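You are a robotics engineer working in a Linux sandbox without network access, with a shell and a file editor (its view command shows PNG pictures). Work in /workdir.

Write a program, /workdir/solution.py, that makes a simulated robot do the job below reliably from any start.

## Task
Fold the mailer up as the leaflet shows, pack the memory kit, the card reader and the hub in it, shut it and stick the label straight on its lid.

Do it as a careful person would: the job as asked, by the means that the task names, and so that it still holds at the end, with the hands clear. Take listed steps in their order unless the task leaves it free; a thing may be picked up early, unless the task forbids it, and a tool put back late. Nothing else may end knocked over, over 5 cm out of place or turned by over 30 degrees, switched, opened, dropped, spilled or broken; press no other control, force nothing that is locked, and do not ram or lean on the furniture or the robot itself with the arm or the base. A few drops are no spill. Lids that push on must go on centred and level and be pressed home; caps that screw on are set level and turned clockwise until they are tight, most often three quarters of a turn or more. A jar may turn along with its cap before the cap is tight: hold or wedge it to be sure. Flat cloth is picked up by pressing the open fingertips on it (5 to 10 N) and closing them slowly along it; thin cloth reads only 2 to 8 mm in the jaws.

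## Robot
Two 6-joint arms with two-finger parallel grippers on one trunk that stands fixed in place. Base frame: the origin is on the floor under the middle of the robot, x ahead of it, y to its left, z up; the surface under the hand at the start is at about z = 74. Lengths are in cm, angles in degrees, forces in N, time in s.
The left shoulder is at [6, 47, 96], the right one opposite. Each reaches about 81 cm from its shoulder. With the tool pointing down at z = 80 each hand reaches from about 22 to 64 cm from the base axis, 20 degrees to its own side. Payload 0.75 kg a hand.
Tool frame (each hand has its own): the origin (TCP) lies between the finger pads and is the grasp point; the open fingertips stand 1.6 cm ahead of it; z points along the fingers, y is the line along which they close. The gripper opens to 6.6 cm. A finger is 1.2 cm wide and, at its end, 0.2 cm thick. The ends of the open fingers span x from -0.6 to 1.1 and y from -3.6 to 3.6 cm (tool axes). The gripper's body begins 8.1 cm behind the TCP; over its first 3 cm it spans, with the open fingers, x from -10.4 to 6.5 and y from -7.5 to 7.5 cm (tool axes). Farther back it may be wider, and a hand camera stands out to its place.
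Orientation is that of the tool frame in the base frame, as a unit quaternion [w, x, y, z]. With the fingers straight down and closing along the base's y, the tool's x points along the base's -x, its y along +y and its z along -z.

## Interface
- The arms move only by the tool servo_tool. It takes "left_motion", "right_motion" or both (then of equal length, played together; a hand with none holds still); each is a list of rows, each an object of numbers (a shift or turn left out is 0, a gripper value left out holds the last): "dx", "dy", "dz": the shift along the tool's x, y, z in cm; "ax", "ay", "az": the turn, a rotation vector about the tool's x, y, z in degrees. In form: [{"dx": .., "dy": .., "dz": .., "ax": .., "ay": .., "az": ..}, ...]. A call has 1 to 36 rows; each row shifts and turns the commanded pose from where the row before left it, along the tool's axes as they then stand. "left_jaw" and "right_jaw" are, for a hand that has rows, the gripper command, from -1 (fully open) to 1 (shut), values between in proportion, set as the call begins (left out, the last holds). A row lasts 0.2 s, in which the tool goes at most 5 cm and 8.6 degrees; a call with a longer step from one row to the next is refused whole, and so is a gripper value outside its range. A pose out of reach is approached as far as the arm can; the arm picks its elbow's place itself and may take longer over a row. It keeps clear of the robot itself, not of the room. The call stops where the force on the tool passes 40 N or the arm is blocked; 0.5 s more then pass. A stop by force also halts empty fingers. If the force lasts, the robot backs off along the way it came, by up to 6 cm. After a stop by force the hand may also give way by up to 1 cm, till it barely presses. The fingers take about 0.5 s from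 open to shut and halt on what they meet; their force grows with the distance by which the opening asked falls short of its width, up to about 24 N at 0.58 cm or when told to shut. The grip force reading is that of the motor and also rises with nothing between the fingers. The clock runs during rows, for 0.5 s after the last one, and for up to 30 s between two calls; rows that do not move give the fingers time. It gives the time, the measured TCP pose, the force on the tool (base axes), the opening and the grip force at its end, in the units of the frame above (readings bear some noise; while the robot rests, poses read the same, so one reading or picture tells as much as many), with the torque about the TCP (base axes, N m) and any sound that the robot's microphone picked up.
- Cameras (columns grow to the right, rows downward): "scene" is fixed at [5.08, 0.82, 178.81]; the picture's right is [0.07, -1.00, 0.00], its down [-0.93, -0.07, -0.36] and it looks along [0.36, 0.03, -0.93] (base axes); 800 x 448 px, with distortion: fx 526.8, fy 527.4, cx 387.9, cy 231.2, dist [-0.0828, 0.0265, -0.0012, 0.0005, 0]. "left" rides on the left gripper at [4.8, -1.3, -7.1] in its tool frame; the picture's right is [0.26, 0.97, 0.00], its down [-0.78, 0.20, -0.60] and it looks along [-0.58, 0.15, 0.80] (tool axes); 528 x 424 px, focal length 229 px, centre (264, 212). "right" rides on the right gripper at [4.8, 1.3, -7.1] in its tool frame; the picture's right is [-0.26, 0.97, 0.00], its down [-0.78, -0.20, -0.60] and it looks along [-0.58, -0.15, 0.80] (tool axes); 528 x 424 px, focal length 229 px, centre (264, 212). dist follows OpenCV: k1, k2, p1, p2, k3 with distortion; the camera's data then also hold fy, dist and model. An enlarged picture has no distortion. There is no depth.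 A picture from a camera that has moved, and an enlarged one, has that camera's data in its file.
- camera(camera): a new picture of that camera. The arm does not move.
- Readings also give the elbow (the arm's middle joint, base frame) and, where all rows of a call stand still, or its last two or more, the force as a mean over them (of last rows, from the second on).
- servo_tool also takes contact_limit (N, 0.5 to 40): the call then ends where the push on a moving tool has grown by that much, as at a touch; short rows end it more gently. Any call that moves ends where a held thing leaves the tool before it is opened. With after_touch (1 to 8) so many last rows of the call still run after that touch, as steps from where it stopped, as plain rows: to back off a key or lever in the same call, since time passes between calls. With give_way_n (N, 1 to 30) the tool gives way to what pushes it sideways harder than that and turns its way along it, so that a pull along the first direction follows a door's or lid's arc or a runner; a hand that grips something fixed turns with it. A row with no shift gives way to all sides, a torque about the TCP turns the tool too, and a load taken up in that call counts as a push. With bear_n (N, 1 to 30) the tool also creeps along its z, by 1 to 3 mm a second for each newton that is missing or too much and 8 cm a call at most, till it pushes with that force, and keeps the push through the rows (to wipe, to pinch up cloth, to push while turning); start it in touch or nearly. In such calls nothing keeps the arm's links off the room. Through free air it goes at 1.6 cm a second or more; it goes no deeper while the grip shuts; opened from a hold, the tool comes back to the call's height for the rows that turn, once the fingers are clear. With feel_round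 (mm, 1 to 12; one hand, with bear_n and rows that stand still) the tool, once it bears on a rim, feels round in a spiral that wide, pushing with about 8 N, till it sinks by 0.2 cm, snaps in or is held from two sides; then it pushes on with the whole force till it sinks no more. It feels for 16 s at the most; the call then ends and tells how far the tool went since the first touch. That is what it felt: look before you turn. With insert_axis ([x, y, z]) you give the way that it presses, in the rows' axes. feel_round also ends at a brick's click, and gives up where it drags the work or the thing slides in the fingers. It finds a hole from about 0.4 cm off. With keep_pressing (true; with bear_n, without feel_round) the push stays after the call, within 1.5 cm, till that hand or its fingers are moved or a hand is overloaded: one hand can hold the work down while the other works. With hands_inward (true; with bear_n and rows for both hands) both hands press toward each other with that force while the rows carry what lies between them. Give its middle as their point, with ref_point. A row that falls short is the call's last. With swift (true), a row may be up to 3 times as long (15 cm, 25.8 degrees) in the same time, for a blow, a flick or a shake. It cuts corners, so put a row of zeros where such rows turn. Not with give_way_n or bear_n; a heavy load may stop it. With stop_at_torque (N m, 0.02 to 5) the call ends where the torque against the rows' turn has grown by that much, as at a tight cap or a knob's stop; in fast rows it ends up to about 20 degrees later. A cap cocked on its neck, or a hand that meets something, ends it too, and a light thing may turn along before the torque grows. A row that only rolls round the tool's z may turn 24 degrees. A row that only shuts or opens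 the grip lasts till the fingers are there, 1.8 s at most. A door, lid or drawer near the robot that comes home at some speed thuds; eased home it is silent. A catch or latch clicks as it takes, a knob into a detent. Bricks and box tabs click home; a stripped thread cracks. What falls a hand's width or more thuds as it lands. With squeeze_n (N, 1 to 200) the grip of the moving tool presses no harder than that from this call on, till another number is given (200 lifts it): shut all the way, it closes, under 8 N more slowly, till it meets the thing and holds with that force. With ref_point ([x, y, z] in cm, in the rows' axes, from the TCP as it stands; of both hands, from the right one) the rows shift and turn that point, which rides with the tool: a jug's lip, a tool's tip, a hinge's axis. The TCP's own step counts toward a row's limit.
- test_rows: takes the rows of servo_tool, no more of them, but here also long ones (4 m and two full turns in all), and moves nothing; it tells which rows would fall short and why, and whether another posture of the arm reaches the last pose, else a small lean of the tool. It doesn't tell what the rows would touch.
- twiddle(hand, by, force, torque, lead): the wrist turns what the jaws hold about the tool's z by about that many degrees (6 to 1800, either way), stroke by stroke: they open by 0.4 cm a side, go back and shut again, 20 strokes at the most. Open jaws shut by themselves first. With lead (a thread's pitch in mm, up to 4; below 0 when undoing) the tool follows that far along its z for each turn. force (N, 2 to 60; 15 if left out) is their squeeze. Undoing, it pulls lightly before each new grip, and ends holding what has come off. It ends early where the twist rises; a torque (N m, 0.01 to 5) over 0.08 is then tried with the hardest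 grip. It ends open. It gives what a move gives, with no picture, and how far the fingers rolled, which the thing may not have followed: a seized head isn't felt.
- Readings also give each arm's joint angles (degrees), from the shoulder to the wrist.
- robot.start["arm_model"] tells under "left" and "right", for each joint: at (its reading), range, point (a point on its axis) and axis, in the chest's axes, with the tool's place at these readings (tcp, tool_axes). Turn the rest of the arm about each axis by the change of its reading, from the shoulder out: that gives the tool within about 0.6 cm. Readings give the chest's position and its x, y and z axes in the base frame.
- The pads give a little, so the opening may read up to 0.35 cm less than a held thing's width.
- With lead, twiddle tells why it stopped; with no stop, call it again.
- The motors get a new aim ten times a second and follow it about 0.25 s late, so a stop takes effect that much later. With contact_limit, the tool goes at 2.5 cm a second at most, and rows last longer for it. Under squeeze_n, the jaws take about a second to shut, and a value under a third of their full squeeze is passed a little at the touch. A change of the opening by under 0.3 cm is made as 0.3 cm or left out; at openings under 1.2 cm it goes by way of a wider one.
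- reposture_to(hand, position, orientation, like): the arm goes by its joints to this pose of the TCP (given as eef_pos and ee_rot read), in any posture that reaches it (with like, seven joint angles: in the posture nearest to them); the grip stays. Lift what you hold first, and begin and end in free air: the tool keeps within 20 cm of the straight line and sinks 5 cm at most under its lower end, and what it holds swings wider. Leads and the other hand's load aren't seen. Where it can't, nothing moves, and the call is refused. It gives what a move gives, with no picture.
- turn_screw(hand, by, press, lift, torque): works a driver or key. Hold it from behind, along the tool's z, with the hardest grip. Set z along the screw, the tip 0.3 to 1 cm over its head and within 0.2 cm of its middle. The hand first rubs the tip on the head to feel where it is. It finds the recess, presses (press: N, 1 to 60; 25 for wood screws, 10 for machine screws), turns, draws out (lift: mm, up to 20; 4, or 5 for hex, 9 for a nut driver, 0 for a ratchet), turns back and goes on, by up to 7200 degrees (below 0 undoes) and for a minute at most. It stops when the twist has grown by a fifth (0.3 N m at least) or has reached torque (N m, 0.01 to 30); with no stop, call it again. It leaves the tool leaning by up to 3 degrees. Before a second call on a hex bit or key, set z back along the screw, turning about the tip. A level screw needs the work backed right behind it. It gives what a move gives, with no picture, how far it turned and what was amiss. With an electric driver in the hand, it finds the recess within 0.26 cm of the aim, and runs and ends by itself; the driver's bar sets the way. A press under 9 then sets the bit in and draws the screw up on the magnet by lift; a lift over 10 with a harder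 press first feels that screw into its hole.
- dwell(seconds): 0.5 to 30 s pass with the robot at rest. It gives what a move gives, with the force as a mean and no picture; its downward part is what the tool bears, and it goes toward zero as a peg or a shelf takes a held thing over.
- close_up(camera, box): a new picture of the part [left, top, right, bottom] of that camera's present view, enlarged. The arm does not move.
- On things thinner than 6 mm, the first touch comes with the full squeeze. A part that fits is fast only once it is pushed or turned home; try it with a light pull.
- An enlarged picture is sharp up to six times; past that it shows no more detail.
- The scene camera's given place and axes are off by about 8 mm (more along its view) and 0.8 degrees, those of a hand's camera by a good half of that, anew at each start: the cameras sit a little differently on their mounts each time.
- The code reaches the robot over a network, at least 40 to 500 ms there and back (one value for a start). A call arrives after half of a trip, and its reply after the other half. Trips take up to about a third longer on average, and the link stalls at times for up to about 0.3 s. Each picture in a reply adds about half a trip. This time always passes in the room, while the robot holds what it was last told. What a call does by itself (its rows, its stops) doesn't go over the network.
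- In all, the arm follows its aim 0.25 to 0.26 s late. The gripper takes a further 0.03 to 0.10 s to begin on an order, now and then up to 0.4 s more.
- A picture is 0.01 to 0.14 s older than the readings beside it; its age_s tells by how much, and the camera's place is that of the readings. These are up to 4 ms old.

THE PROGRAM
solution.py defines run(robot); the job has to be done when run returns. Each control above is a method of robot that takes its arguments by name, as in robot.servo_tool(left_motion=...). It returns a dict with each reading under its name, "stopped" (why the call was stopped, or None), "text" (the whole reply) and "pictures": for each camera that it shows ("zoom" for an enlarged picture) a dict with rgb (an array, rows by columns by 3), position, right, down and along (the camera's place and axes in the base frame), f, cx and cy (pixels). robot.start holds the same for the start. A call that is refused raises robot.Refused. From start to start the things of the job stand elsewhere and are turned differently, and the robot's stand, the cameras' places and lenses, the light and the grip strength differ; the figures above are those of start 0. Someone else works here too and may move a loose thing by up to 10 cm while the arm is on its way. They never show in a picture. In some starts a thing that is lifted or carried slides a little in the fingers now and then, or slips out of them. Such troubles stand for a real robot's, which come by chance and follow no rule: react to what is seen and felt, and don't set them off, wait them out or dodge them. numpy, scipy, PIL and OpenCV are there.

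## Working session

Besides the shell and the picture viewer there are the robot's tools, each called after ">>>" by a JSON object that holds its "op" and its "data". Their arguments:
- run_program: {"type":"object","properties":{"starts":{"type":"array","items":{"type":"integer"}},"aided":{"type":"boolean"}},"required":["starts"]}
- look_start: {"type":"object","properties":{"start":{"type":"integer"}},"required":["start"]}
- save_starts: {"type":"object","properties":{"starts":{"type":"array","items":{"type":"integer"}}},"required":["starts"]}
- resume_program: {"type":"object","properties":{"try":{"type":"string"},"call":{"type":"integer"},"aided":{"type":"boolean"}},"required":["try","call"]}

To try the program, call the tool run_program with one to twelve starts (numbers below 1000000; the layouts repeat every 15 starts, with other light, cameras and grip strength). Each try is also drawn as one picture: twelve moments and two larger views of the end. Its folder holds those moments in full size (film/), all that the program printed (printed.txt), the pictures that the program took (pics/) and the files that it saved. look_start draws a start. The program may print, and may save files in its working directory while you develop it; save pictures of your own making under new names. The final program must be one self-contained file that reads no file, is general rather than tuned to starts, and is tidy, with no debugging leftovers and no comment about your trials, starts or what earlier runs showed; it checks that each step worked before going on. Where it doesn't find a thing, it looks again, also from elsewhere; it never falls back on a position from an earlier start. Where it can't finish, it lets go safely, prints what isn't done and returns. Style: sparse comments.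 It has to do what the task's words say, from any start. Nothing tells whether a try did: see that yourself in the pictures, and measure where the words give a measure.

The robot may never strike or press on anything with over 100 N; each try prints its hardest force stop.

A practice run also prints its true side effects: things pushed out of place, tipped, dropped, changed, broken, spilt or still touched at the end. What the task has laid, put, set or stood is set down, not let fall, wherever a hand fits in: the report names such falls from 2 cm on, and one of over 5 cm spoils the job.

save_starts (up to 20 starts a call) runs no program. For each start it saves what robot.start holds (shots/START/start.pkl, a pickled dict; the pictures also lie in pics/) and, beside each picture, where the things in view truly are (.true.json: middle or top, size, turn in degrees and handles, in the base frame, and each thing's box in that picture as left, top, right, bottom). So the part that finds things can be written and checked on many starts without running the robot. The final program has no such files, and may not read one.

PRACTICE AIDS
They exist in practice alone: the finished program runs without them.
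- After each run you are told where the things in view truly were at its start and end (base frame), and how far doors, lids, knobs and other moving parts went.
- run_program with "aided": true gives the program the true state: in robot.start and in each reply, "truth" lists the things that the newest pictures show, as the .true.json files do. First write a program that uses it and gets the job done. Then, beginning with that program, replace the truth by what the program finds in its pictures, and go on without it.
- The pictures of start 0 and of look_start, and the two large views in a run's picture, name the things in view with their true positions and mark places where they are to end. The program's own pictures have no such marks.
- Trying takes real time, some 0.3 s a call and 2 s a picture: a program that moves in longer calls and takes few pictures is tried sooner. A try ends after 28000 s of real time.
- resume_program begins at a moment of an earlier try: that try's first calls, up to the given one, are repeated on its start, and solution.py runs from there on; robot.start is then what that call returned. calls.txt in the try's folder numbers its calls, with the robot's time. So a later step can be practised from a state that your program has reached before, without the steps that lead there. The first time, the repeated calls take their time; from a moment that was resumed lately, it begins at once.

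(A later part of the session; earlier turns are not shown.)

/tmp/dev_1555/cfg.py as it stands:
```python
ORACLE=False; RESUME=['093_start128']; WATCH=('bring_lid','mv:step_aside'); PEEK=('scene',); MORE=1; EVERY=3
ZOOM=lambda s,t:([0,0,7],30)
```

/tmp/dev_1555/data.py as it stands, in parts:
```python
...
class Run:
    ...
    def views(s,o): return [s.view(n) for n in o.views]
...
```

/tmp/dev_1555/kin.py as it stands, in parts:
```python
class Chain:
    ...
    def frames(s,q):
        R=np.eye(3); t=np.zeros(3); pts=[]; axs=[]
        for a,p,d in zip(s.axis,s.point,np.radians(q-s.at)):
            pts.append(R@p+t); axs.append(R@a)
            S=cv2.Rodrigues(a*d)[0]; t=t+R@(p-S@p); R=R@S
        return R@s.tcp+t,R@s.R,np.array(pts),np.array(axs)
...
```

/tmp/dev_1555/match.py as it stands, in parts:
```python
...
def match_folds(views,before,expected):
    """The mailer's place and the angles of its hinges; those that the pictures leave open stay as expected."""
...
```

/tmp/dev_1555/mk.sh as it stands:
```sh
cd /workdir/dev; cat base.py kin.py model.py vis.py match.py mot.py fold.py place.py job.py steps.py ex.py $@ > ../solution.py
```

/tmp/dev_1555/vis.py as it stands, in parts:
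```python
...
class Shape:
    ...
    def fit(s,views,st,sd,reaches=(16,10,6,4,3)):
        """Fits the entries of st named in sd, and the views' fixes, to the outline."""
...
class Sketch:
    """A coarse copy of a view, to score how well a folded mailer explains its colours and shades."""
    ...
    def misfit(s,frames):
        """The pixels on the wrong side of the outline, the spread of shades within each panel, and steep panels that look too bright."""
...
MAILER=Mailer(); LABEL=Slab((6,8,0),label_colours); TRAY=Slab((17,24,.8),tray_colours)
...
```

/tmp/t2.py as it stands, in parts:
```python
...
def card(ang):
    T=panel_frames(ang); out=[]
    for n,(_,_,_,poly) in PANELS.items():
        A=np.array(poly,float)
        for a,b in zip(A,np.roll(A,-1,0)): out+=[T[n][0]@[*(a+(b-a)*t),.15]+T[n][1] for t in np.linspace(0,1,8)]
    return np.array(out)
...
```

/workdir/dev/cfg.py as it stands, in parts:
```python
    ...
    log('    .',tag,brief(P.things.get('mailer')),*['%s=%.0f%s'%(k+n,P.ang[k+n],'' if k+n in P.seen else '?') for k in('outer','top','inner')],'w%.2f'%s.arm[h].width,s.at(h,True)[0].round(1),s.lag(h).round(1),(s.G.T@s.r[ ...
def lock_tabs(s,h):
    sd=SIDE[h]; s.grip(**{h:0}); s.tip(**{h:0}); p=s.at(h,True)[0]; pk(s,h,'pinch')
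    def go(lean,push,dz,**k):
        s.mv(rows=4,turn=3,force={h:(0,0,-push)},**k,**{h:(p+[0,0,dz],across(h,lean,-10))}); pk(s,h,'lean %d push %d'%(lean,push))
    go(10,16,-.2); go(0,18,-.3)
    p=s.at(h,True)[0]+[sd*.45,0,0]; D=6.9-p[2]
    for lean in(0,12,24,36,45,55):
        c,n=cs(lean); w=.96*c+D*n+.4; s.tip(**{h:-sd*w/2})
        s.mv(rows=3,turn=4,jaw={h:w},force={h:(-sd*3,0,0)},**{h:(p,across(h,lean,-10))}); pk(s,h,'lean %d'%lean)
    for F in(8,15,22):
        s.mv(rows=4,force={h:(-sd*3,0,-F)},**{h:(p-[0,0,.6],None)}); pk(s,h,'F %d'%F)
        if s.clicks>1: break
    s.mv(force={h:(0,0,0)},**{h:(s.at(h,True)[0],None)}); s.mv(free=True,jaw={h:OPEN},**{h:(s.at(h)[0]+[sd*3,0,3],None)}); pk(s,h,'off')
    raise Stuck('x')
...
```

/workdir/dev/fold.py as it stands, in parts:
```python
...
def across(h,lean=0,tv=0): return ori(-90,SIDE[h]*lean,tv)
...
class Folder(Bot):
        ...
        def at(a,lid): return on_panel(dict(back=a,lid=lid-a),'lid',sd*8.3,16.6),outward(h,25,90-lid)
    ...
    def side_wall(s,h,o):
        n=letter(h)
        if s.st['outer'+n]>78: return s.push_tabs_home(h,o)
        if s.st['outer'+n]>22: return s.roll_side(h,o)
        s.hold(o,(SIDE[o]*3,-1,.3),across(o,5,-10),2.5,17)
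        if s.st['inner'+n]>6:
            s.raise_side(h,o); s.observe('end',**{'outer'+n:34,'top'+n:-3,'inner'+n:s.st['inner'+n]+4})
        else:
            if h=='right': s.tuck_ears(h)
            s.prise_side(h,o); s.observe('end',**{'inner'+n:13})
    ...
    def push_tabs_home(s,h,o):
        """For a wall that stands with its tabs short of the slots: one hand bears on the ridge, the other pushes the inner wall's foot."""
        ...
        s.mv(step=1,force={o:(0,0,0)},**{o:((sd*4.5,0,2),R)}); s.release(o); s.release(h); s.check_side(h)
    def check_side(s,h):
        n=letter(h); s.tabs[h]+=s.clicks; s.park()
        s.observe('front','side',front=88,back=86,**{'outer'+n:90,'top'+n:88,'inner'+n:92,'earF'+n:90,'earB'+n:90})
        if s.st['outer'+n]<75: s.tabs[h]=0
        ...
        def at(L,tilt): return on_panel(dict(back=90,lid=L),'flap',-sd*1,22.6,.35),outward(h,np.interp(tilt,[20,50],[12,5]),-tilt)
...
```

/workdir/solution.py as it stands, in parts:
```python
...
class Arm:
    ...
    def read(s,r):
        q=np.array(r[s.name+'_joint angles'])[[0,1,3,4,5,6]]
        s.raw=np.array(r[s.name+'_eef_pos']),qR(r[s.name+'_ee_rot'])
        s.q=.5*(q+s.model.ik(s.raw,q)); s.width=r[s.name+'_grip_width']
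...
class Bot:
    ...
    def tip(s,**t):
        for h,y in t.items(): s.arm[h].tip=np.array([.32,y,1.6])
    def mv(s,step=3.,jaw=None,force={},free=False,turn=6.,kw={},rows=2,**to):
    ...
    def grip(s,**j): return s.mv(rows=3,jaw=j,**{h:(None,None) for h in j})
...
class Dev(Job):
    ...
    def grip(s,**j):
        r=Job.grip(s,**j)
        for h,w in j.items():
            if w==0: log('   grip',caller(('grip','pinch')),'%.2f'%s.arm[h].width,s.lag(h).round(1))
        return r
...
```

```bash
cd /workdir/dev; cat vis.py match.py; echo -----; cat ex.py
```

```text
TABLE=74.
def ramp(x,a,b): return np.clip((x-a)/(b-a),0,1)
class View:
    """A white-balanced picture with its camera; fix is a turn and a shift that correct the camera's place."""
    def __init__(s,pic,gain=1,sd=(.8,.8)):
        s.pic=pic; s.pos0=s.pivot=np.array(pic['position'],float); s.fix=np.zeros(6); s.sd=np.repeat(sd,3); s.cache={}
        u,_,vt=np.linalg.svd(np.array([pic['right'],pic['down'],pic['along']],float).T); s.R0=u@vt
        raw=cv2.GaussianBlur(pic['rgb'].astype(np.float32),(0,0),.8); im=(raw+8)*np.float32(gain)
        clipped=ramp(raw[...,0],244,251)*ramp(im[...,1]-im[...,2],14,26); im[...,0]=np.maximum(im[...,0],1.1*im[...,1]*clipped)
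        s.red=np.log(im[...,0]/im[...,1]); s.blue=np.log(im[...,2]/im[...,1]); s.im=im-8; s.shape=im.shape[:2]; s.hidden=np.zeros(s.shape,np.uint8)
        s.lit=ramp(s.im.max(2),28,42); s.mat=ramp(s.red,-.03,-.08)*ramp(s.red,-.6,-.45)*ramp(s.blue,.12,.05)*s.lit
        greens=s.im[...,1][(s.red<-.09)&(s.im[...,1]>90)]; s.level=np.percentile(greens,75) if len(greens)>3000 else 160
    def maps(s,colours):
        if colours not in s.cache: s.cache[colours]=[m.astype(np.float32) for m in colours(s)]
        return s.cache[colours]
    def place(s,fix=None):
        fix=s.fix if fix is None else fix; S=cv2.Rodrigues(np.radians(fix[:3]))[0]
        return s.pivot+S@(s.pos0-s.pivot)+fix[3:],S@s.R0
    def local(s,P,fix=None):
        p,R=s.place(fix); return (P-p)@R
    def pixel(s,Q):
        c=s.pic; z=np.maximum(Q[...,2],.5); x,y=Q[...,0]/z,Q[...,1]/z
        if 'dist' in c:
            k1,k2,p1,p2,k3=c['dist']; r=np.minimum(x*x+y*y,1.5); k=1+r*(k1+r*(k2+r*k3))
            x,y=x*k+2*p1*x*y+p2*(r+2*x*x),y*k+p1*(r+2*y*y)+2*p2*x*y
        return np.stack([c['cx']-.5+c['f']*x,c['cy']-.5+c.get('fy',c['f'])*y],-1)
    def project(s,P,fix=None): return s.pixel(s.local(P,fix))
    def sample(s,im,px):
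        px=np.asarray(px,np.float32); q=px.reshape(len(px),-1,2)
        return cv2.remap(im,q[...,0],q[...,1],cv2.INTER_LINEAR).reshape(px.shape[:-1]+im.shape[2:])
    def fill(s,mask,P,value=1):
        Q=s.local(P); near=Q[:,2]<1
        if near.all(): return
        if near.any():
            a,b=Q[near][:,None],Q[~near][None]
            Q=np.vstack([Q[~near],(a+(b-a)*((1-a[...,2])/(b[...,2]-a[...,2]))[...,None]).reshape(-1,3)])
        cv2.fillConvexPoly(mask,cv2.convexHull(np.int32(np.round(s.pixel(Q)*8))),value,shift=3)
def white_balance(pic):
    """The gains that give the mat its usual green in this camera."""
    v=View(pic); Q=v.local(np.array([(x,y,TABLE) for x in range(22,60) for y in range(-45,56)])); px=v.pixel(Q[Q[:,2]>5])
    green,red,blue=(v.sample(im,px) for im in(v.im[...,1],v.red,v.blue)); lit=(green>80)&(green<248)
    mat=lit&(np.abs(red-np.percentile(red[lit],20))<.04)
    return np.exp([-.145-np.median(red[mat]),0,-.08-np.median(blue[mat])])
def card_colours(v):
    """How much each pixel looks like the thing, how much like its background, and a signal that falls across its edge."""
    card=ramp(v.red,-.02,.03)*ramp(v.red,.55,.45)*ramp(v.blue,-.04,-.09)*ramp(v.blue,-.75,-.6)*v.lit
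    return card,v.mat,v.im[...,0]-v.im[...,1]
def hues(v):
    """The colours that tell the three items apart, and those that they share: orange print and glare."""
    bright=v.im[...,1]/v.level; tint=v.blue+.7*v.red
    red=ramp(v.red,.08,.15)*ramp(tint,0,.07); blue=ramp(v.blue,.08,.15)*ramp(tint,0,.05)*(1-red)
    cyan=ramp(v.red,-.13,-.2)*ramp(v.blue,-.02,.03)*(1-blue)*ramp(bright,.6,.8)
    gold=ramp(v.blue-.5*np.minimum(bright-1,0),-.3,-.38)*ramp(bright,.45,.55)
    return red*v.lit,blue*v.lit,np.maximum(gold*ramp(v.blue+4.5*v.red,.05,-.05),cyan),np.maximum(gold,ramp(bright,1.1,1.2)*ramp(v.blue,-.18,-.12))
def item_colours(v):
    vivid=np.max(v.maps(hues),0); brown=ramp(v.red,.15,.25)*ramp(v.blue,-.1,-.2)
    return vivid,(1-vivid)*np.maximum(ramp(v.im[...,1],45,60),brown),vivid*100
def label_colours(v):
    white=ramp(v.im.min(2)/v.level,.95,1.08)*ramp(np.hypot(v.red,v.blue),.13,.08)
    return white,(1-white)*ramp(v.im[...,1],45,60),v.im.min(2)
def tray_colours(v): return 1-v.mat,v.mat,v.im[...,0]-v.im[...,1]
class Shape:
    """Flat parts of one thickness, to be matched with their outline in pictures."""
    def __init__(s,parts,thick,colours):
        s.parts=[np.array(p,float) for p in parts]; s.thick=thick; s.colours=colours; edges=[]
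        for i,A in enumerate(s.parts):
            for a,b in zip(A,np.roll(A,-1,0)):
                L=np.linalg.norm(b-a); k=max(1,int(L/.45)); t=(b-a)/L; o=np.array([t[1],-t[0]]); o*=np.sign(o@(a-A.mean(0)))
                edges+=[(i,*(a+(b-a)*(j+.5)/k),*t,*o) for j in range(k)]
        s.edges=np.array(edges)
    def frames(s,st): return (Rz(st['yaw'])@Rv([st.get('roll',0),st.get('pitch',0),0]))[None],np.array([[st['x'],st['y'],st['z']]])
    def mask(s,view,st):
        mask=np.zeros(view.shape,np.uint8)
        for A,R,t in zip(s.parts,*s.frames(st)): view.fill(mask,np.array([(u,v,w) for u,v in A for w in(0,s.thick)])@R.T+t)
        return mask
    def outline(s,view,st):
        R,t=s.frames(st); E=s.edges; i=E[:,0].astype(int); z=np.zeros((len(i),1))
        def world(p): return np.einsum('nij,nj->ni',R[i],p)+t[i]
        p=np.hstack([E[:,1:3],z+s.thick/2]); Q=view.local(world(p)); px=view.pixel(Q)
        d=view.project(world(p+.1*np.hstack([E[:,3:5],z])))-px
        n=np.c_[d[:,1],-d[:,0]]/(np.linalg.norm(d,axis=1)[:,None]+1e-9)
        n*=np.sign(((view.project(world(p+.1*np.hstack([E[:,5:7],z])))-px)*n).sum(1)+1e-9)[:,None]
        p[:,2]+=s.thick/2*np.sign(((view.project(world(p+[0,0,.1]))-px)*n).sum(1)); px=view.project(world(p))
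        mask=s.mask(view,st).astype(np.float32); h,w=mask.shape
        ok=(Q[:,2]>2)&(px>3).all(1)&(px<[w-4,h-4]).all(1)&(view.sample(mask,px[:,None]+n[:,None]*np.array([2,3.5])[:,None]).max(1)<.3)
        return i[ok],p[ok],px[ok],n[ok],Q[ok,2]/view.pic['f']
    def find_edges(s,view,px,n,reach):
        k=np.arange(-reach-4,reach+5.); line=px[:,None]+n[:,None]*k[:,None]; j=np.arange(4,len(k)-4); r=np.arange(len(px))
        inside,outside,signal=(view.sample(im,line) for im in view.maps(s.colours))
        score=np.minimum((inside[:,j-2]+inside[:,j-3])/2,(outside[:,j+2]+outside[:,j+3])/2)
        best=((score>.6)*((signal[:,j-1]-signal[:,j+1])+30)/(1+(k[j]/reach)**2*2)).argmax(1)
        w=best[:,None]+4+np.arange(-2,3); g=np.maximum(signal[r[:,None],w-1]-signal[r[:,None],w+1],0)**2+1e-6
        return (g*k[w]).sum(1)/g.sum(1),score[r,best]>.6
    def fit(s,views,st,sd,reaches=(16,10,6,4,3)):
        """Fits the entries of st named in sd, and the views' fixes, to the outline."""
        keys=list(sd); st={**dict.fromkeys(keys,0.),**st}; m=len(keys)
        x0=np.r_[[st[k] for k in keys],np.concatenate([v.fix for v in views])]; x=x0.copy()
        prior=np.r_[[sd[k] for k in keys],np.concatenate([v.sd for v in views])]
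        def state(x): return {**st,**dict(zip(keys,map(float,x)))}
        def residual(x):
            R,t=s.frames(state(x))
            return np.concatenate([((v.project(np.einsum('nij,nj->ni',R[i],p)+t[i],x[m+6*k:m+6*k+6])-px)*n).sum(1)/noise for k,(v,(i,p,px,n,noise)) in enumerate(zip(views,found))])
        for reach in reaches:
            found=[]; total=0
            for v in views:
                i,p,px,n,size=s.outline(v,state(x)); total+=len(i)
                d,ok=s.find_edges(v,px,n,reach) if len(i) else (np.zeros(0),np.zeros(0,bool))
                found.append((i[ok],p[ok],(px+n*d[:,None])[ok],n[ok],np.hypot(.5,.04/size[ok])))
            r=residual(x); J=np.array([(residual(x+e)-r)/.01 for e in np.eye(len(x))*.01]).T; dx=np.zeros(len(x))
            for _ in range(6):
                w=1/(1+((r+J@dx)/(reach/2.5))**2)/(reach/3)**2/4
                H=J.T@(J*w[:,None])+np.diag(prior**-2.); dx=-np.linalg.solve(H,J.T@(w*r)+(x-x0)/prior**2)
            x+=dx
            for k,v in enumerate(views): v.fix=x[m+6*k:m+6*k+6].copy()
        r=residual(x); hits=int((np.abs(r)<2).sum())
        return state(x),dict(hits=hits,share=hits/max(total,1),rms=np.sqrt(np.mean(np.minimum(r*r,9))) if len(r) else 9,sd=dict(zip(keys,np.sqrt(np.diag(np.linalg.inv(H))))),found=found)
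    def search(s,views,st,span,turn,step=1.):
        """The best place on a grid about st: the thing's colour inside the outline, the background's outside."""
        c=np.array([st['x'],st['y'],TABLE]); R,t=s.frames(st); probes=[]
        for v in views:
            i,p,px,n,_=s.outline(v,st); k=slice(None,None,max(1,len(i)//90)); inside,outside,_=v.maps(s.colours)
            if not len(i): continue
            P=(np.einsum('nij,nj->ni',R[i],p)+t[i])[k]; d=n[k]@v.place()[1][:,:2].T*.7*step
            probes.append((v,inside-outside,np.vstack([P-d,P+d])-c,np.repeat([1.,-1],len(P))))
        if not probes: return st
        g=np.arange(-span,span+.01,step); shifts=np.array([(x,y,0) for x in g for y in g]); best=(-1e9,0,0)
        for a in np.arange(-turn,turn+.01,3*step):
            score=sum(v.sample(im,v.project((P@Rz(a).T+c)[None]+shifts[:,None]))@sign for v,im,P,sign in probes)
            best=max(best,(score.max(),a,score.argmax()))
        return {**st,'x':st['x']+shifts[best[2],0],'y':st['y']+shifts[best[2],1],'yaw':st['yaw']+best[1]}
class Slab(Shape):
    def __init__(s,size,colours,hue=None):
        s.half=np.array(size[:2])/2; s.hue=hue; super().__init__([s.half*[(-1,-1),(1,-1),(1,1),(-1,1)]],size[2],colours)
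    def evidence(s,v):
        """For each pixel: how like this very slab it is, how like the mat, and whether it can be judged at all."""
        inside,outside,_=v.maps(s.colours)
        own=inside if s.hue is None else .3*inside+1.7*v.maps(hues)[s.hue]-sum(v.maps(hues)[:3])
        return np.dstack([own,v.mat,inside+outside]).astype(np.float32)
    def locate(s,views,z,xs,ys,on_mat=False,cell=.4):
        """Where in the given ranges of x and y the slab lies flat with its foot at z, and how well it shows."""
        x,y=np.meshgrid(np.arange(xs[0]-16,xs[1]+16,cell),np.arange(ys[0]-16,ys[1]+16,cell),indexing='ij'); total=0; best=(-9,0,0)
        for v in views:
            Q=v.local(np.stack([x,y,x*0+z+s.thick*.8],-1)); total=total+v.sample(s.evidence(v),np.where(Q[...,2:]>2,v.pixel(Q),-9))
        own,mat=(total[...,k]/np.maximum(total[...,2],1) for k in(0,1))
        mat=cv2.morphologyEx(np.uint8(mat>.7),cv2.MORPH_OPEN,np.ones((9,9)))
        if mat.any(): cv2.fillConvexPoly(mat,cv2.convexHull(cv2.findNonZero(mat)),1)
        grid=np.stack(np.meshgrid(*[np.arange(-10,10.01,cell)]*2,indexing='ij'),-1); allowed=(x>xs[0])&(x<xs[1])&(y>ys[0])&(y<ys[1])&(mat>=on_mat)
        for yaw in range(-180,0,4):
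            d=(np.abs(grid@Rz(yaw)[:2,:2])-s.half).max(2); kernels=[np.float32(k/k.sum()) for k in((d<0)&(d>-1.2),(d>.2)&(d<1.6))]
            score=np.where(allowed,cv2.filter2D(own,-1,kernels[0])-cv2.filter2D(np.maximum(own,0),-1,kernels[1]),-9)
            best=max(best,(score.max(),yaw,score.argmax()))
        return dict(x=x.flat[best[2]],y=y.flat[best[2]],z=z,yaw=best[1]),best[0]
class Mailer(Shape):
    def __init__(s):
        super().__init__([p[3] for p in PANELS.values()],.3,card_colours); u,v=np.abs(s.edges[:,1]),s.edges[:,2]
        s.corners=[np.array([(u,v,w) for u,v in A for w in(0,.3)]) for A in s.parts]
        s.edges=s.edges[~((u>22.6)&(np.abs(np.abs(v)-2.8)<1.2)|(v<-11.7)&(u<1.3))]
    def frames(s,st):
        G=Rz(st['yaw']); c=np.array([st['x'],st['y'],TABLE]); T=panel_frames(st)
        return np.array([G@T[n][0] for n in PANELS]),np.array([G@T[n][1]+c for n in PANELS])
class Sketch:
    """A coarse copy of a view, to score how well a folded mailer explains its colours and shades."""
    def __init__(s,view,k=4):
        def small(im): return cv2.resize(im.astype(np.float32),None,fx=1/k,fy=1/k,interpolation=cv2.INTER_AREA)
        card,mat,_=view.maps(card_colours); green=np.maximum(view.im[...,1],20); s.view=view; s.k=k
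        s.card=small(card); s.ground=small(np.maximum(mat,(1-card)*(1-view.hidden)*ramp(green/view.level,.6,.8))); s.shade=small(card*np.log(green/view.level))/(s.card+1e-3)
        y,x=(np.indices(s.card.shape,np.float32)+.5)*k; s.x=(x-view.pic['cx'])/view.pic['f']; s.y=(y-view.pic['cy'])/view.pic['f']
        s.layers={}; s.eye=view.place()
    def layer(s,i,R,t):
        key=i,R.tobytes(),t.tobytes()
        if key not in s.layers:
            R,t=s.eye[1].T@R,(t-s.eye[0])@s.eye[1]; Q=MAILER.corners[i]@R.T+t; px=(s.view.pixel(Q)+.5)/s.k-.5
            mask=np.zeros(s.card.shape,np.uint8); cv2.fillConvexPoly(mask,cv2.convexHull(np.int32(px*16)),1,shift=4)
            at=np.flatnonzero(mask); n=R[:,2]/(R[:,2]@t+.15+1e-6)
            s.layers[key]=at,np.clip(n[0]*s.x.flat[at]+n[1]*s.y.flat[at]+n[2],1/Q[:,2].max(),1/max(Q[:,2].min(),1))
        return s.layers[key]
    def misfit(s,frames):
        """The pixels on the wrong side of the outline, the spread of shades within each panel, and steep panels that look too bright."""
        near=np.zeros(s.card.size,np.float32); part=np.zeros(s.card.size,np.intp)
        for i,(R,t) in enumerate(zip(*frames)):
            at,z=s.layer(i,R,t); front=z>near[at]; at=at[front]; near[at]=z[front]; part[at]=i+1
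        at=np.flatnonzero(part); part=part[at]; card,shade=s.card.flat[at],s.shade.flat[at]
        mean=np.bincount(part,card*shade)/(np.bincount(part,card)+1e-3)
        R,t=frames; up=R[:,2,2]*np.sign(((s.eye[0]-t)*R[:,:,2]).sum(1)); glare=shade-np.interp(up,[.1,.4,.7],[-.32,-.15,.4])[part-1]
        return s.card.sum()-card.sum()+s.ground.flat[at].sum()+card@np.minimum(np.abs(shade-mean[part])*1.5+np.maximum(glare,0)*4,.9)
MAILER=Mailer(); LABEL=Slab((6,8,0),label_colours); TRAY=Slab((17,24,.8),tray_colours)
ITEMS={'memory kit':Slab((14,4.6,1.6),item_colours,0),'card reader':Slab((11,5,1.6),item_colours,1),'hub':Slab((12,4,1.6),item_colours,2)}
FINGER=np.array([[1.59,1.56,-2],[.81,.04,1.68],[-.17,0,1.6],[-1.42,.33,-2]])
def finger_outline(width):
    out=[]
    for side in(1,-1):
        for a,b,n,t0,t1 in zip(FINGER,FINGER[1:],(16,5,16),(0,.15,0),(1,.9,1)):
            out+=[[*((a+(b-a)*t+[0,width/2,0])*[1,side,1]),*((b-a)*[1,side,1]),side] for t in t0+(t1-t0)*(np.arange(n)+.5)/n]
    return np.array(out)
MOUNT_SD=np.repeat([.4,.5],3)
def fit_mount(view,grey,eye,width):
    """How the hand camera sits on the gripper, from the open fingers' dark outline; returns the fix and its residual function."""
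    S=finger_outline(width); x=np.zeros(6); r=np.arange(len(S)); grey=np.float32(grey/np.percentile(grey,70))
    proj=lambda x,P:view.pixel((P-eye[0]-x[3:])@Rv(x[:3])@eye[1])
    for reach in(44,36,30,20,12,8,5,3):
        px=proj(x,S[:,:3]); t=proj(x,S[:,:3]+.01*S[:,3:6])-px; n=np.c_[-t[:,1],t[:,0]]*S[:,6:]; n/=np.linalg.norm(n,axis=1)[:,None]
        k=np.arange(-reach-4,reach+5.); g=view.sample(grey,px[:,None]+n[:,None]*k[:,None]); j=np.arange(4,len(k)-4)
        step=(g[:,j+2]-g[:,j-2])*(g[:,j-3]<.58)*(g[:,j+3]>.62); best=(step/(1+(k[j]/reach)**2)).argmax(1)
        w=best[:,None]+4+np.arange(-2,3); e=np.maximum(g[r[:,None],w+1]-g[r[:,None],w-1],0)**2+1e-9
        ok=step[r,best]>.18; px=px+n*((e*k[w]).sum(1)/e.sum(1))[:,None]
        res=lambda x,ok=ok,px=px,n=n:((proj(x,S[ok,:3])-px[ok])*n[ok]).sum(1)/.7
        x=least_squares(lambda x:np.r_[res(x),x/MOUNT_SD],x,loss='soft_l1',f_scale=reach/3,max_nfev=8).x
    return x,res
RANGES=dict(front=(0,96),back=(0,96),lid=(-60,96),flap=(0,104),outer=(0,92),top=(-10,96),inner=(0,110),ear=(-72,112),wing=(0,120))
def usual_folds():
    """Groups of hinges and the angles at which they are apt to rest together."""
    out=[dict(back=b,lid=l) for b,l in((0,0),(0,20),(4,45),(30,45),(60,0),(70,-36),(86,-38),(90,50),(90,90))]
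    out+=[dict(front=f,earFL=e,earFR=e) for f,e in((0,0),(45,0),(70,0),(86,-8),(92,-35))]
    return out+[{'outer'+n:a,'top'+n:b,'inner'+n:c} for n in'LR' for a,b,c in((0,0,0),(0,0,14),(0,0,35),(33,0,18),(50,5,30),(52,30,45),(52,55,60),(70,70,80),(90,85,95))]
def match_folds(views,before,expected):
    """The mailer's place and the angles of its hinges; those that the pictures leave open stay as expected."""
    hoped={**before,**expected}; start=[v.fix.copy() for v in views]
    loose={k:(1 if k in expected else .5 if before[k] else .05)/(4 if k[:3]=='top' else 1) for k in HINGES}
    def refine(st,slack,reaches):
        for v,fix in zip(views,start): v.fix=fix.copy()
        st=MAILER.fit(views,st,dict(x=1,y=1,yaw=3,**{k:slack*loose[k] for k in HINGES}),reaches)[0]
        return {k:0. if k in HINGES and abs(a)<1 else a for k,a in st.items()}
    def surprise(k,a):
        if k in expected: return min(abs(a-hoped[k])*1.5,abs(a-before[k])*1.5+10,40)
        return min(abs(a-before[k])*(2 if before[k] else 10),150)
    def cost(st):
        frames=MAILER.frames(st); return sum(k.misfit(frames) for k in sketches)+sum(surprise(k,st[k]) for k in HINGES)
    sketches=[Sketch(v) for v in views]
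    st=min([hoped]+[refine(MAILER.search(views,g,span,turn),2,(16,10,6,4)) for g,span,turn in((hoped,2,12),(hoped,12,39))],key=cost)
    for _ in range(2):
        st=refine(st,3,(10,6,4)); sketches=[Sketch(v) for v in views]
        for change in usual_folds(): st=min(st,{**st,**change},key=cost)
        for k in HINGES:
            low,high=RANGES[k.rstrip('FBLR')]; children=[n for n in HINGES if PANELS[n][0]==k and n[:3] in('lid','top','inn','fla')]
            st=min([st]+[{**st,k:a} for a in(before[k],hoped[k],*np.linspace(low,high,17))],key=cost)
            st=min([{**st,k:st[k]+d,**{n:st[n]-d*follow for n in children}} for d in(0,-6,-3,3,6) for follow in(0,1) if low-1<st[k]+d<high+1 or not d],key=cost)
    return refine(st,4,(6,4,3))
-----
import glob,sys,traceback
ORACLE=False; RESUME=None; UNTIL=None; WATCH=(); MORE=None; EVERY=6; ZOOM=None; PEEK=()
_lf=open('log.txt','w'); _df=open('data.pkl','wb')
def log(*a): print(*a,file=_lf); _lf.flush()
def dump(*a): pickle.dump(a,_df); _df.flush()
SHORT={'front wall':'front','back wall':'back','lid':'lid','tuck flap':'flap'}
for _s,_n in(('left','L'),('right','R')):
    SHORT.update({_s+' outer wall':'outer'+_n,_s+' wall top':'top'+_n,_s+' inner wall':'inner'+_n,_s+' front ear':'earF'+_n,_s+' back ear':'earB'+_n,_s+' lid wing':'wing'+_n})
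def caller(skip=('play','mv','_mv','path','press','grip','land','f','hand_view','scene_view','fit','take_views','unhold')):
    f=sys._getframe(1)
    while f.f_code.co_name in skip or f.f_code.co_name[0]=='<': f=f.f_back
    return f.f_code.co_name
class Proxy:
    def __init__(s,robot): s.robot=robot; s.start=robot.start; s.n=0; s.truth=[]; s.Refused=robot.Refused; s.ang=dict.fromkeys(HINGES,0.); s.seen=set(); s.things={}
    def __getattr__(s,name):
        def f(**k):
            r=getattr(s.robot,name)(**k); s.n+=1
            if r.get('pictures'):
                s.truth=r.get('truth') or []; new={SHORT[t['name'][7:]]:t['now'] for t in s.truth if 'now' in t and t['name'][7:] in SHORT}; s.ang.update(new); s.seen|=set(new)
                s.things.update({t['name']:t for t in s.truth if 'now' not in t}); s.seen|={t['name'] for t in s.truth}
            if name=='servo_tool' or 'heard' in r['text']:
                extra=[re.sub(r'\(the readings are from.*','',l) for l in r['text'].split('\n') if not re.match(r'(time|left_|right_|chest|left joints|right joints|truth|stops so far)',l)]
                if extra: log('  !!',s.n,caller(),' '.join(extra)[:170])
            return r
        return f
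def fmt(d): return ' '.join('%s=%.*f'%(k,1 if k in('x','y','z','yaw') else 0,v) for k,v in d.items())
def brief(t): return t and (*t['centre'],t['yaw'],t['tilt'])
_fit=Shape.fit
def _slab_fit(s,views,st,*a):
    out=_fit(s,views,st,*a); name={id(v):k for k,v in{**ITEMS,'label':LABEL,'order tray':TRAY}.items()}[id(s)]
    log('   fit',caller(('_slab_fit',)),name,fmt(out[0]),'%d %.2f'%(out[1]['hits'],out[1]['share']),'true',brief(JOB.robot.things.get(name)))
    dump('slab',name,caller(('_slab_fit',)),[v.n for v in views],st,JOB.robot.things.get(name)); return out
Slab.fit=_slab_fit
class Dev(Job):
    last={}
    def keep(s,v):
        v.n=s.robot.n; dump('view',v.n,caller(('keep','hand_view','scene_view')),{**v.pic,'rgb':cv2.imencode('.png',v.pic['rgb'])[1]},v.pos0,v.R0,v.pivot,v.fix.copy(),v.sd,getattr(v,'q',None)); return v
    def hand_view(s,h,*a,**k): v=Job.hand_view(s,h,*a,**k); v.hand=h; v.pic['cam']=h; return s.keep(v)
    def scene_view(s,*a,**k): return s.keep(Job.scene_view(s,*a,**k))
    def observe(s,*kinds,**expected): s.robot.seen=set(); s.why=caller(('observe',)); Job.observe(s,*kinds,**expected)
    def estimate(s,views,expected):
        P=s.robot; st=Job.estimate(s,views,expected); m=P.things.get('mailer')
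        if not m: log(' ',s.why,fmt({k:v for k,v in st.items() if k in expected or k not in HINGES})); dump('obs',s.why,[v.n for v in views],dict(s.st),expected,None,None); return st
        for n in expected:
            c=s.c+s.G@on_panel(st,n,*np.mean(PANELS[n][3],0))
            if n not in P.seen and n[:3]!='top': Job.scene_view(s,c,9)
            for h in HANDS:
                if n not in P.seen and n[:3]!='top' and h not in s.held:
                    v=[v for v in views if getattr(v,'hand',0)==h][-1]; x,y=v.project(c)
                    if 0<x<528 and 0<y<424: x=int(np.clip(x,45,483)); y=int(np.clip(y,36,388)); P.close_up(camera=h,box=[x-45,y-36,x+45,y+36])
        if 'mailer' not in P.seen: Job.scene_view(s,s.c,14)
        m=P.things['mailer']; true={**P.ang,'x':m['centre'][0],'y':m['centre'][1],'yaw':m['yaw']}
        dump('obs',s.why,[v.n for v in views],dict(s.st),expected,true,set(P.seen))
        log(' ',s.why,'t%d'%s.r['time'],brief(m),'d(%.1f %.1f %.1f)'%tuple(st[k]-true[k] for k in('x','y','yaw')),
            *[('%s=%.0f%s'%(k,true[k],'(%.0f)'%st[k] if abs(st[k]-true[k])>3 else '') if k in P.seen else '%s=(%.0f)'%(k,st[k])) for k in HINGES if k in expected or abs(true[k]-s.last.get(k,0))>3 or k in P.seen and abs(st[k]-true[k])>8 or abs(st[k]-s.st[k])>10])
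        s.last=true
        if ORACLE:
            st.update({k:true[k] for k in HINGES if k in P.seen})
            if max(abs(st['x']-true['x']),abs(st['y']-true['y']),abs(st['yaw']-true['yaw'])/4)>.6: st.update({k:true[k] for k in('x','y','yaw')})
        return st
    def calibrate(s):
        ok=Job.calibrate(s); log('calibrate',ok,fmt({k:s.st[k] for k in('x','y','yaw')}),brief(s.robot.things.get('mailer')),s.scene_fix); dump('cal',{h:a.fix for h,a in s.arm.items()}); return ok
    def set_down(s,h,p,R): w=s.arm[h].width; Job.set_down(s,h,p,R); log('   set_down %.2f'%w)
    def step_aside(s,o): log('   aside',s.lag('left').round(1)); return Job.step_aside(s,o)
    def bear_down(s,*a):
        r=Job.bear_down(s,*a); log('   bear %.0f'%r,s.at(a[0],True)[0].round(1),s.lag(a[0]).round(1),np.round(s.r[a[0]+'_force']))
        if 'bear' in WATCH: s.peek('bear')
        return r
    def seat(s,h,*a,**k): log('   seat',h,'other width %.2f'%s.arm[BY[h][1]].width,'lag',s.lag(BY[h][1])); return Job.seat(s,h,*a,**k)
    def grip(s,**j):
        r=Job.grip(s,**j)
        for h,w in j.items():
            if w==0: log('   grip',caller(('grip','pinch')),'%.2f'%s.arm[h].width,s.lag(h).round(1))
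        return r
    def feel(s,h,p,R):
        z=s.arm[h].fix[14]; Job.feel(s,h,p,R); log('   feel %s %.2f'%(h,z-s.arm[h].fix[14]))
    def route(s,goal): r=Job.route(s,goal); log('   move',fmt(r[0]),'>',fmt(goal)); return r
    def position(s,step):
        i=STEPS.index(step)
        if UNTIL is not None and i>=UNTIL: raise Stuck('until')
        s.count=getattr(s,'count',0)+1
        if MORE and s.count>s.first+(MORE(s) if callable(MORE) else MORE): raise Stuck('more')
        s.save('%d'%s.count); log('== %d [%d] %s call %d t%d'%(s.count,i,step.name,s.robot.n,s.r['time']))
        return Job.position(s,step)
    def save(s,tag):
        d={k:v for k,v in s.__dict__.items() if k not in('robot','arm','r','ways','costs')}; d['tried']=s.tried[:-1]
        arms={h:{k:(v.__dict__ if isinstance(v,Chain) else v) for k,v in a.__dict__.items()} for h,a in s.arm.items()}
        dump('state',tag,d,arms,{k:getattr(s.robot,k) for k in('n','ang','things')},{k:v for k,v in s.r.items() if k!='pictures'},0)
    def peek(s,tag,size=30):
        s.robot.seen=set(); P=s.robot; c,size=ZOOM(s,tag) if ZOOM else ([0,2,4],size)
        for h in PEEK or ('scene',): Job.scene_view(s,s.c+s.G@c,size) if h=='scene' else Job.hand_view(s,h)
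        log('    .',tag,brief(P.things.get('mailer')),*['%s=%.0f'%(k,P.ang[k]) for k in HINGES if abs(P.ang[k]-s.last.get(k,0))>2],'|',*[h[0]+str(s.at(h,True)[0].round(1))+str(s.lag(h).round(1))+str((s.G.T@s.r[h+'_force']).round().astype(int)) for h in HANDS]); s.last=dict(P.ang)
    def path(s,A,jaw=None,**fn):
        who=caller(('path',))
        if who not in WATCH: return Job.path(s,A,jaw,**fn)
        for part in np.array_split(A,max(1,len(A)//EVERY)):
            stop=Job.path(s,part,jaw,**fn); s.peek('%s %.0f'%(who,part[-1]))
            if stop: return stop
def records(path):
    f=open(path,'rb')
    while True:
        try: yield pickle.load(f)
        except EOFError: return
def begin(robot):
    global JOB
    robot=Proxy(robot)
    if not RESUME: JOB=Dev(robot); return JOB
    S=robot.start; far=lambda x:abs(x[5]['time']-S['time'])/20+sum(np.abs(np.subtract(x[5][h+'_joint angles'],S[h+'_joint angles'])).sum() for h in HANDS)
    x=min(({0:n,**dict(enumerate(x[1:],1))} for n in RESUME for x in records(glob.glob('/workdir/runs/%s*/data.pkl'%n)[0]) if x[0]=='state'),key=far); log('resume',x[0],x[1],'%.1f'%far(x))
    _,_,d,arms,p,r,i=x.values()
    JOB=j=Dev.__new__(Dev); j.__dict__=d; robot.__dict__.update(p); j.robot=robot; j.r=r; j.arm={}; j.count=j.first=d.get('count',1)-1
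    for h,a in arms.items():
        j.arm[h]=A=Arm.__new__(Arm); A.__dict__=a
        for k in('model','chain'): c=Chain.__new__(Chain); c.__dict__=a[k]; a[k]=c
    return j
def run(robot):
    j=begin(robot)
    try:
        if RESUME: j.plan(); j.carry_on()
        else: j.work()
        log('DONE t%d'%j.r['time'])
    except Stuck as e: log('STUCK',e)
    except Exception: log('ERROR',traceback.format_exc())
def _mv(s,*a,**k):
    r=Job.mv(s,*a,**k); who=caller(('mv','_mv','press','grip','land'))
    if 'mv:'+who in WATCH: s.peek(who)
    return r
Dev.mv=_mv
```

```bash
cd /workdir/dev; python - <<'E'
t=open('fold.py').read()
a=t.index("    def lock_tabs(s,h):"); b=t.index("    def check_side(s,h):")
t=t[:a]+'''    def lock_tabs(s,h):
        """Rocks and presses the pinched wall; one that is pinched flat is kept under load, or its tabs would spring out."""
        s.grip(**{h:0}); s.tip(**{h:0}); p=s.at(h)[0]; flat=s.arm[h].width<1.2
        for push in(10,14,16) if s.arm[h].width<2.3 else ():
            s.mv(force={h:(0,0,-16*flat)},**{h:(p+[0,0,-.2 if flat else .4],across(h,12,-10))})
            s.mv(force={h:(0,0,-18 if flat else -push)},turn=4,**{h:(p+[0,0,-.4],across(h,0,-10))})
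            if s.clicks>1: break
        s.mv(force={h:(0,0,0)},**{h:(s.at(h,True)[0],None)}); s.grip(**{h:3.6}); s.mv(free=True,**{h:(s.at(h)[0]+[0,1.2,7],None)})
'''+t[b:]
t=t.replace("        if s.st['outer'+n]>78: return s.push_tabs_home(h,o)\n","")
open('fold.py','w').write(t)
E
echo "ORACLE=False" > cfg.py; sh mk.sh cfg.py; python -c "import ast;ast.parse(open('/workdir/solution.py').read())"; diff bak/fold.py fold.py; cat s.sh q.sh w.sh
```

```text
168c168,169
<             return p,across(h,lean,np.interp(t,[150,205],[0,-10])),F@[sd*T,0,N]*[np.interp(t,[180,195],[1,0]),1,1],(9.48-sd*p[0])/cs(lean)[0]
---
>             push=F@[sd*T,0,N]*[1-ramp(t,180,195),1,1]-[sd*np.interp(t,[150,170,195,235,252],[0,2,5,4,0]),0,0]
>             return p,across(h,lean,np.interp(t,[150,205],[0,-10])),push,(9.48-sd*p[0])/cs(lean)[0]
180,183c181,187
<         s.grip(**{h:0}); s.tip(**{h:0}); p=s.at(h)[0]; pinched=s.arm[h].width<2.3
<         for lift,lean,push in((.4,0,10),(.4,0,14),(0,-12,14),(0,-22,16)) if pinched else ():
<             s.mv(force={h:(0,0,-5*(not lift))},**{h:(p+[0,0,lift],across(h,12,-10))})
<             s.mv(force={h:(0,0,-push)},turn=4,**{h:(p+[0,0,-.4],across(h,lean,-10))})
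---
>         s.lock_tabs(h); s.unhold(o); s.mv(free=True,**{o:(s.at(o)[0]+[0,0,6],None)}); s.check_side(h)
>     def lock_tabs(s,h):
>         """Rocks and presses the pinched wall; one that is pinched flat is kept under load, or its tabs would spring out."""
>         s.grip(**{h:0}); s.tip(**{h:0}); p=s.at(h)[0]; flat=s.arm[h].width<1.2
>         for push in(10,14,16) if s.arm[h].width<2.3 else ():
>             s.mv(force={h:(0,0,-16*flat)},**{h:(p+[0,0,-.2 if flat else .4],across(h,12,-10))})
>             s.mv(force={h:(0,0,-18 if flat else -push)},turn=4,**{h:(p+[0,0,-.4],across(h,0,-10))})
186,187c190,191
<         if pinched and s.clicks<2: s.seat(h,20,8.3); s.unhold(h)
<         s.tabs[h]+=s.clicks; s.unhold(o); s.mv(free=True,**{o:(s.at(o)[0]+[0,0,6],None)}); s.park()
---
>     def check_side(s,h):
>         n=letter(h); s.tabs[h]+=s.clicks; s.park()
# s.sh run: step sequences and endings
for d in $(ls -d /workdir/runs/$1*); do echo "$(basename $d | cut -c10-): $(grep -E '^==' $d/log.txt | sed -E 's/== [0-9]+ \[([0-9]+)\].*/\1/' | tr '\n' ' ') $(grep -E 'DONE|STUCK|ERROR' $d/log.txt | cut -c1-80)"; done
# q.sh run regex [width]: compact log
for d in $(ls -d /workdir/runs/$1*); do echo "## $(basename $d)"; grep -E "${2:-.}" $d/log.txt | sed -E 's/, 74\.[12]//; s/, 0\) /) /; s/; the commanded pose.*//; s/ stopped in row [0-9]+//; s/\.0\)/)/' | cut -c1-${3:-170}; done
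sh /workdir/dev/q.sh $1 '.' 220 | sed -E 's/ r\[.*//; s/\| l/| /; s/  +/ /g; s/\([0-9.]+, [-0-9.]+, (-[0-9]+)\)/(\1)/'
```

```bash
cd /workdir/dev; cat data.py tvis.py tv.sh load.py; ls /workdir/runs | tail -30; df -h /workdir | tail -1
```

```text
exec(open('/workdir/dev/load.py').read())
import os,json
ST=pickle.load(open('/workdir/shots/3/start.pkl','rb')); CH={h:Chain(ST['arm_model'][h],np.array(ST['chest position'])) for h in HANDS}
def records(path):
    f=open(path,'rb')
    while True:
        try: yield pickle.load(f)
        except EOFError: return
class Run:
    def __init__(s,name):
        s.dir=glob.glob('/workdir/runs/%s*'%name)[0]; s.name=s.dir.split('/')[-1]; R=list(records(s.dir+'/data.pkl')); s.raw={r[1]:r for r in R if r[0]=='view'}
        s.obs=[SimpleNamespace(why=r[1],views=r[2],st=r[3],exp=r[4],true=r[5],seen=r[6]) for r in R if r[0]=='obs']; s.slabs=[r for r in R if r[0]=='slab']; s.all=R
        S=pickle.load(open('/workdir/shots/%d/start.pkl'%(int(s.name.split('start')[1])%15),'rb'))['pictures']
        s.gain={}
        for c in('scene','left','right'):
            d=json.load(open(s.dir+'/pics/000_%s.json'%c)) if os.path.exists(s.dir+'/pics/000_%s.json'%c) else None
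            s.gain[c]=white_balance({**d,'rgb':cv2.imread(s.dir+'/pics/000_%s.png'%c)[...,::-1]} if d else S[c])
    def view(s,n):
        _,_,why,pic,pos0,R0,pivot,fix,sd,q=s.raw[n]; cam='scene' if q is None else s.cam(n); v=View({**pic,'rgb':cv2.imdecode(pic['rgb'],1)},s.gain[cam]); v.cam=cam; v.pos0,v.R0,v.pivot,v.fix,v.sd,v.q,v.n=pos0,R0,pivot,fix.copy(),sd,q,n; L=[r for r in s.all if r[0]=='state'][0][2]['label']; v.fill(v.hidden,FEEDER@Rz(L['yaw']).T+[L['x'],L['y'],TABLE]); return v
    def cam(s,n):
        r=s.raw[n]
        if 'cam' in r[3]: return r[3]['cam']
        return min(HANDS,key=lambda h:np.linalg.norm(CH[h].fk(r[9])[0]-r[4]))
    def views(s,o): return [s.view(n) for n in o.views]
def draw(v,st,sc=1,shape=None,im=None):
    im=cv2.resize(v.pic['rgb'],None,fx=sc,fy=sc) if im is None else im; i,p,px,n,_=(shape or MAILER).outline(v,st)
    for q in px: cv2.circle(im,tuple(np.int32(((q+.5)*sc-.5)*8)),6,(255,0,255),-1,cv2.LINE_AA,3)
    return im
def wire(v,st,im=None):
    im=v.pic['rgb'].copy() if im is None else im
    for A,R,t in zip(MAILER.parts,*MAILER.frames(st)): cv2.polylines(im,[np.int32(v.project(np.c_[A,np.full(len(A),.15)]@R.T+t)*8)],True,(255,0,255),1,cv2.LINE_AA,3)
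    return im
def show(ims,cols,sc=1,h=424):
    ims=[cv2.resize(i,None,fx=h/i.shape[0],fy=h/i.shape[0],interpolation=cv2.INTER_AREA) for i in ims]; w=min(i.shape[1] for i in ims)
    ims=[i[:,(i.shape[1]-w)//2:][:,:w] for i in ims]; ims+=[ims[0]*0]*(-len(ims)%cols)
    cv2.imwrite('/tmp/a.png',cv2.resize(np.vstack([np.hstack(ims[i:i+cols]) for i in range(0,len(ims),cols)]),None,fx=sc,fy=sc,interpolation=cv2.INTER_AREA)[...,::-1])
exec(open('/workdir/dev/data.py').read())
TOL=dict(front=2.5,back=3,lid=4,flap=8,outer=4,top=99,inner=6,ear=10,wing=8)
for name in sys.argv[1:]:
    r=Run(name); st=None; last=None; t=time.time(); print('##',r.name)
    for i,o in enumerate(r.obs):
        if not o.true: continue
        before=dict(o.st) if st is None else {**st,**{k:o.st[k] for k in('x','y','yaw')}}
        st=match_folds(r.views(o),before,o.exp); T=o.true
        if i==0: d0={k:st[k]-T[k] for k in('x','y','yaw')}
        bad=['%s %.0f/%.0f'%(k,st[k],T[k]) for k in HINGES if k in o.seen and abs(st[k]-T[k])>TOL[k.rstrip('FBLR')] and not(k[:3]=='inn' and T[k]>60 and st[k]>28)]
        bad+=['%s %.1f'%(k,st[k]-T[k]-d0[k]) for k,tol in(('x',.25),('y',.25),('yaw',1.2)) if abs(st[k]-T[k]-d0[k])>tol]
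        bad+=['(%s %.0f)'%(k,st[k]) for k in HINGES if k not in o.seen and abs(st[k]-{**before,**o.exp}[k])>15]
        if bad and [b.split()[0] for b in bad]!=last: print(i,o.why,*bad)
        last=[b.split()[0] for b in bad]
    print('%.1fs each'%((time.time()-t)/len(r.obs)))
(timeout 560 python tvis.py $1 > /tmp/t1.txt &  timeout 560 python tvis.py $2 > /tmp/t2.txt; wait); cat /tmp/t1.txt /tmp/t2.txt | cut -c1-200
import sys,glob,time
for f in ('base','kin','model','vis','match','mot','fold','place','job','steps'): exec(compile(open(f'/workdir/dev/{f}.py').read(),f,'exec'))
exec(open('/workdir/dev/lay2.py').read())
104_start143
104_start145
104_start146
104_start149
105_start140
106_start151
106_start153
106_start154
106_start155
106_start156
106_start157
106_start158
106_start159
106_start160
106_start161
106_start162
106_start163
107_start153
108_start153
109_start153
110_start153
111_start153
112_start153
113_start153
114_start153
115_start153
116_start153
117_start153
118_start153
119_start153
/dev/vda        252G   13G   69G  16% /
```

```bash
cd /workdir/dev; cat > v9.py <<'E'
exec(open('/workdir/dev/data.py').read())
for name in sys.argv[1:]:
    r=Run(name); out=[]
    for i,o in enumerate(r.obs):
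        V=r.views(o); st=match_folds(V,o.st,o.exp); fit=MAILER.fit(V,st,dict(x=.1),(3,))[1]
        K=[Sketch(v) for v in V]; fr=MAILER.frames(st); m=sum(k.misfit(fr) for k in K)/sum(k.card.sum() for k in K)
        out.append('%s:%.2f/%.2f'%(o.why[:7],fit['share'],m))
    print(name,*out,flush=True)
E
(timeout 570 python v9.py 106_start153 106_start151 106_start160 > /tmp/t1.txt & timeout 570 python v9.py 106_start154 106_start159 106_start162 > /tmp/t2.txt; wait); cat /tmp/t1.txt /tmp/t2.txt
```

```text
106_start153 work:0.89/0.50 positio:0.80/0.49 front_w:0.63/0.58 front_w:0.54/0.64 positio:0.80/0.50 back_wa:0.55/0.53 back_wa:0.47/0.50 positio:0.59/0.57 fold_ea:0.47/0.63 fold_ea:0.52/0.61 fold_ea:0.47/0.57 fold_ea:0.48/0.61 square_:0.44/0.57 positio:0.58/0.57 side_wa:0.46/0.59 square_:0.46/0.58 side_wa:0.44/0.60 roll_si:0.51/0.55 side_wa:0.36/0.59 side_wa:0.27/0.62 roll_si:0.55/0.52 positio:0.41/0.66 roll_si:0.10/0.73 positio:0.11/0.83 positio:0.18/0.79 positio:0.17/0.74 back_wa:0.08/0.88 positio:0.13/0.93 positio:0.13/0.93 fold_ea:0.13/0.87 positio:0.14/1.00 positio:0.14/0.99 positio:0.15/0.99 side_wa:0.12/0.87 positio:0.15/0.99 positio:0.16/0.97 positio:0.14/0.97 roll_si:0.17/0.86 positio:0.28/0.95 positio:0.28/0.95 positio:0.29/0.95 roll_si:0.18/0.85 positio:0.26/0.96 positio:0.27/0.96 positio:0.26/0.96 roll_si:0.15/0.86 positio:0.23/0.96 positio:0.22/0.96 positio:0.23/0.96 side_wa:0.19/0.85
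106_start151 work:0.88/0.43 positio:0.85/0.46 front_w:0.74/0.53 front_w:0.73/0.56 positio:0.85/0.45 back_wa:0.63/0.54 back_wa:0.62/0.44 fold_ea:0.58/0.55 fold_ea:0.56/0.53 positio:0.61/0.49 fold_ea:0.54/0.57 fold_ea:0.54/0.57 square_:0.39/0.56 side_wa:0.48/0.52 square_:0.39/0.56 side_wa:0.43/0.54 roll_si:0.47/0.48 side_wa:0.43/0.53 side_wa:0.36/0.59 roll_si:0.49/0.53 fold_wi:0.48/0.56 fold_wi:0.46/0.56 fold_fl:0.50/0.64 pack:0.49/0.67 pack:0.50/0.69 pack:0.49/0.70 bring_l:0.50/0.69 tuck_li:0.75/0.61 press_l:0.69/0.65 stick_l:0.82/0.77
106_start160 work:0.83/0.46 positio:0.78/0.49 front_w:0.67/0.59 positio:0.77/0.49 front_w:0.68/0.62 positio:0.87/0.49 back_wa:0.66/0.55 back_wa:0.58/0.52 positio:0.68/0.54 fold_ea:0.54/0.61 fold_ea:0.54/0.61 fold_ea:0.50/0.59 fold_ea:0.55/0.61 square_:0.44/0.56 side_wa:0.52/0.54 side_wa:0.48/0.56 roll_si:0.51/0.55 side_wa:0.50/0.61 side_wa:0.34/0.60 roll_si:0.55/0.62 fold_wi:0.55/0.66 fold_wi:0.57/0.68 positio:0.44/0.68 fold_fl:0.46/0.71 pack:0.45/0.74 pack:0.45/0.73 pack:0.45/0.75 positio:0.45/0.77 bring_l:0.46/0.78 tuck_li:0.65/0.72 press_l:0.60/0.75 stick_l:0.69/0.83
106_start154 work:0.85/0.49 positio:0.80/0.50 positio:0.80/0.51 front_w:0.64/0.56 front_w:0.61/0.61 positio:0.80/0.51 back_wa:0.55/0.53 back_wa:0.49/0.46 positio:0.61/0.56 fold_ea:0.41/0.55 fold_ea:0.42/0.59 fold_ea:0.47/0.62 positio:0.59/0.55 fold_ea:0.51/0.63 square_:0.43/0.58 side_wa:0.37/0.55 square_:0.40/0.57 side_wa:0.27/0.58 roll_si:0.44/0.54 side_wa:0.31/0.60 side_wa:0.29/0.57 roll_si:0.46/0.56 fold_wi:0.44/0.59 fold_wi:0.49/0.59 fold_wi:0.46/0.60 fold_wi:0.46/0.63 fold_fl:0.45/0.69 pack:0.47/0.71 pack:0.47/0.71 pack:0.47/0.71 bring_l:0.42/0.71 tuck_li:0.67/0.67 press_l:0.64/0.67 stick_l:0.74/0.79
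106_start159 work:0.84/0.50 positio:0.88/0.52 front_w:0.74/0.59 front_w:0.70/0.64 positio:0.80/0.55 back_wa:0.53/0.52 back_wa:0.54/0.51 positio:0.61/0.56 fold_ea:0.42/0.57 fold_ea:0.41/0.60 fold_ea:0.46/0.58 fold_ea:0.47/0.60 square_:0.43/0.60 side_wa:0.39/0.60 side_wa:0.31/0.64 roll_si:0.44/0.54 positio:0.45/0.62 side_wa:0.33/0.62 side_wa:0.30/0.62 roll_si:0.47/0.63 fold_wi:0.45/0.63 fold_wi:0.45/0.66 fold_fl:0.45/0.69 pack:0.44/0.71 pack:0.43/0.71 pack:0.46/0.73 bring_l:0.37/0.75 tuck_li:0.48/0.70 tuck_li:0.54/0.66 press_l:0.54/0.68 stick_l:0.54/0.81
106_start162 work:0.88/0.43 positio:0.83/0.44 positio:0.83/0.45 front_w:0.75/0.52 front_w:0.65/0.56 positio:0.78/0.48 back_wa:0.56/0.54 back_wa:0.48/0.49 fold_ea:0.41/0.53 fold_ea:0.42/0.56 positio:0.60/0.52 fold_ea:0.56/0.60 fold_ea:0.64/0.60 square_:0.50/0.55 side_wa:0.49/0.55 side_wa:0.31/0.58 roll_si:0.46/0.50 side_wa:0.51/0.61 side_wa:0.48/0.61 roll_si:0.50/0.57 fold_wi:0.50/0.61 fold_wi:0.50/0.62 fold_fl:0.51/0.68 pack:0.48/0.70 pack:0.49/0.72 pack:0.48/0.73 bring_l:0.52/0.73 tuck_li:0.69/0.66 press_l:0.66/0.74 stick_l:0.77/0.79
```

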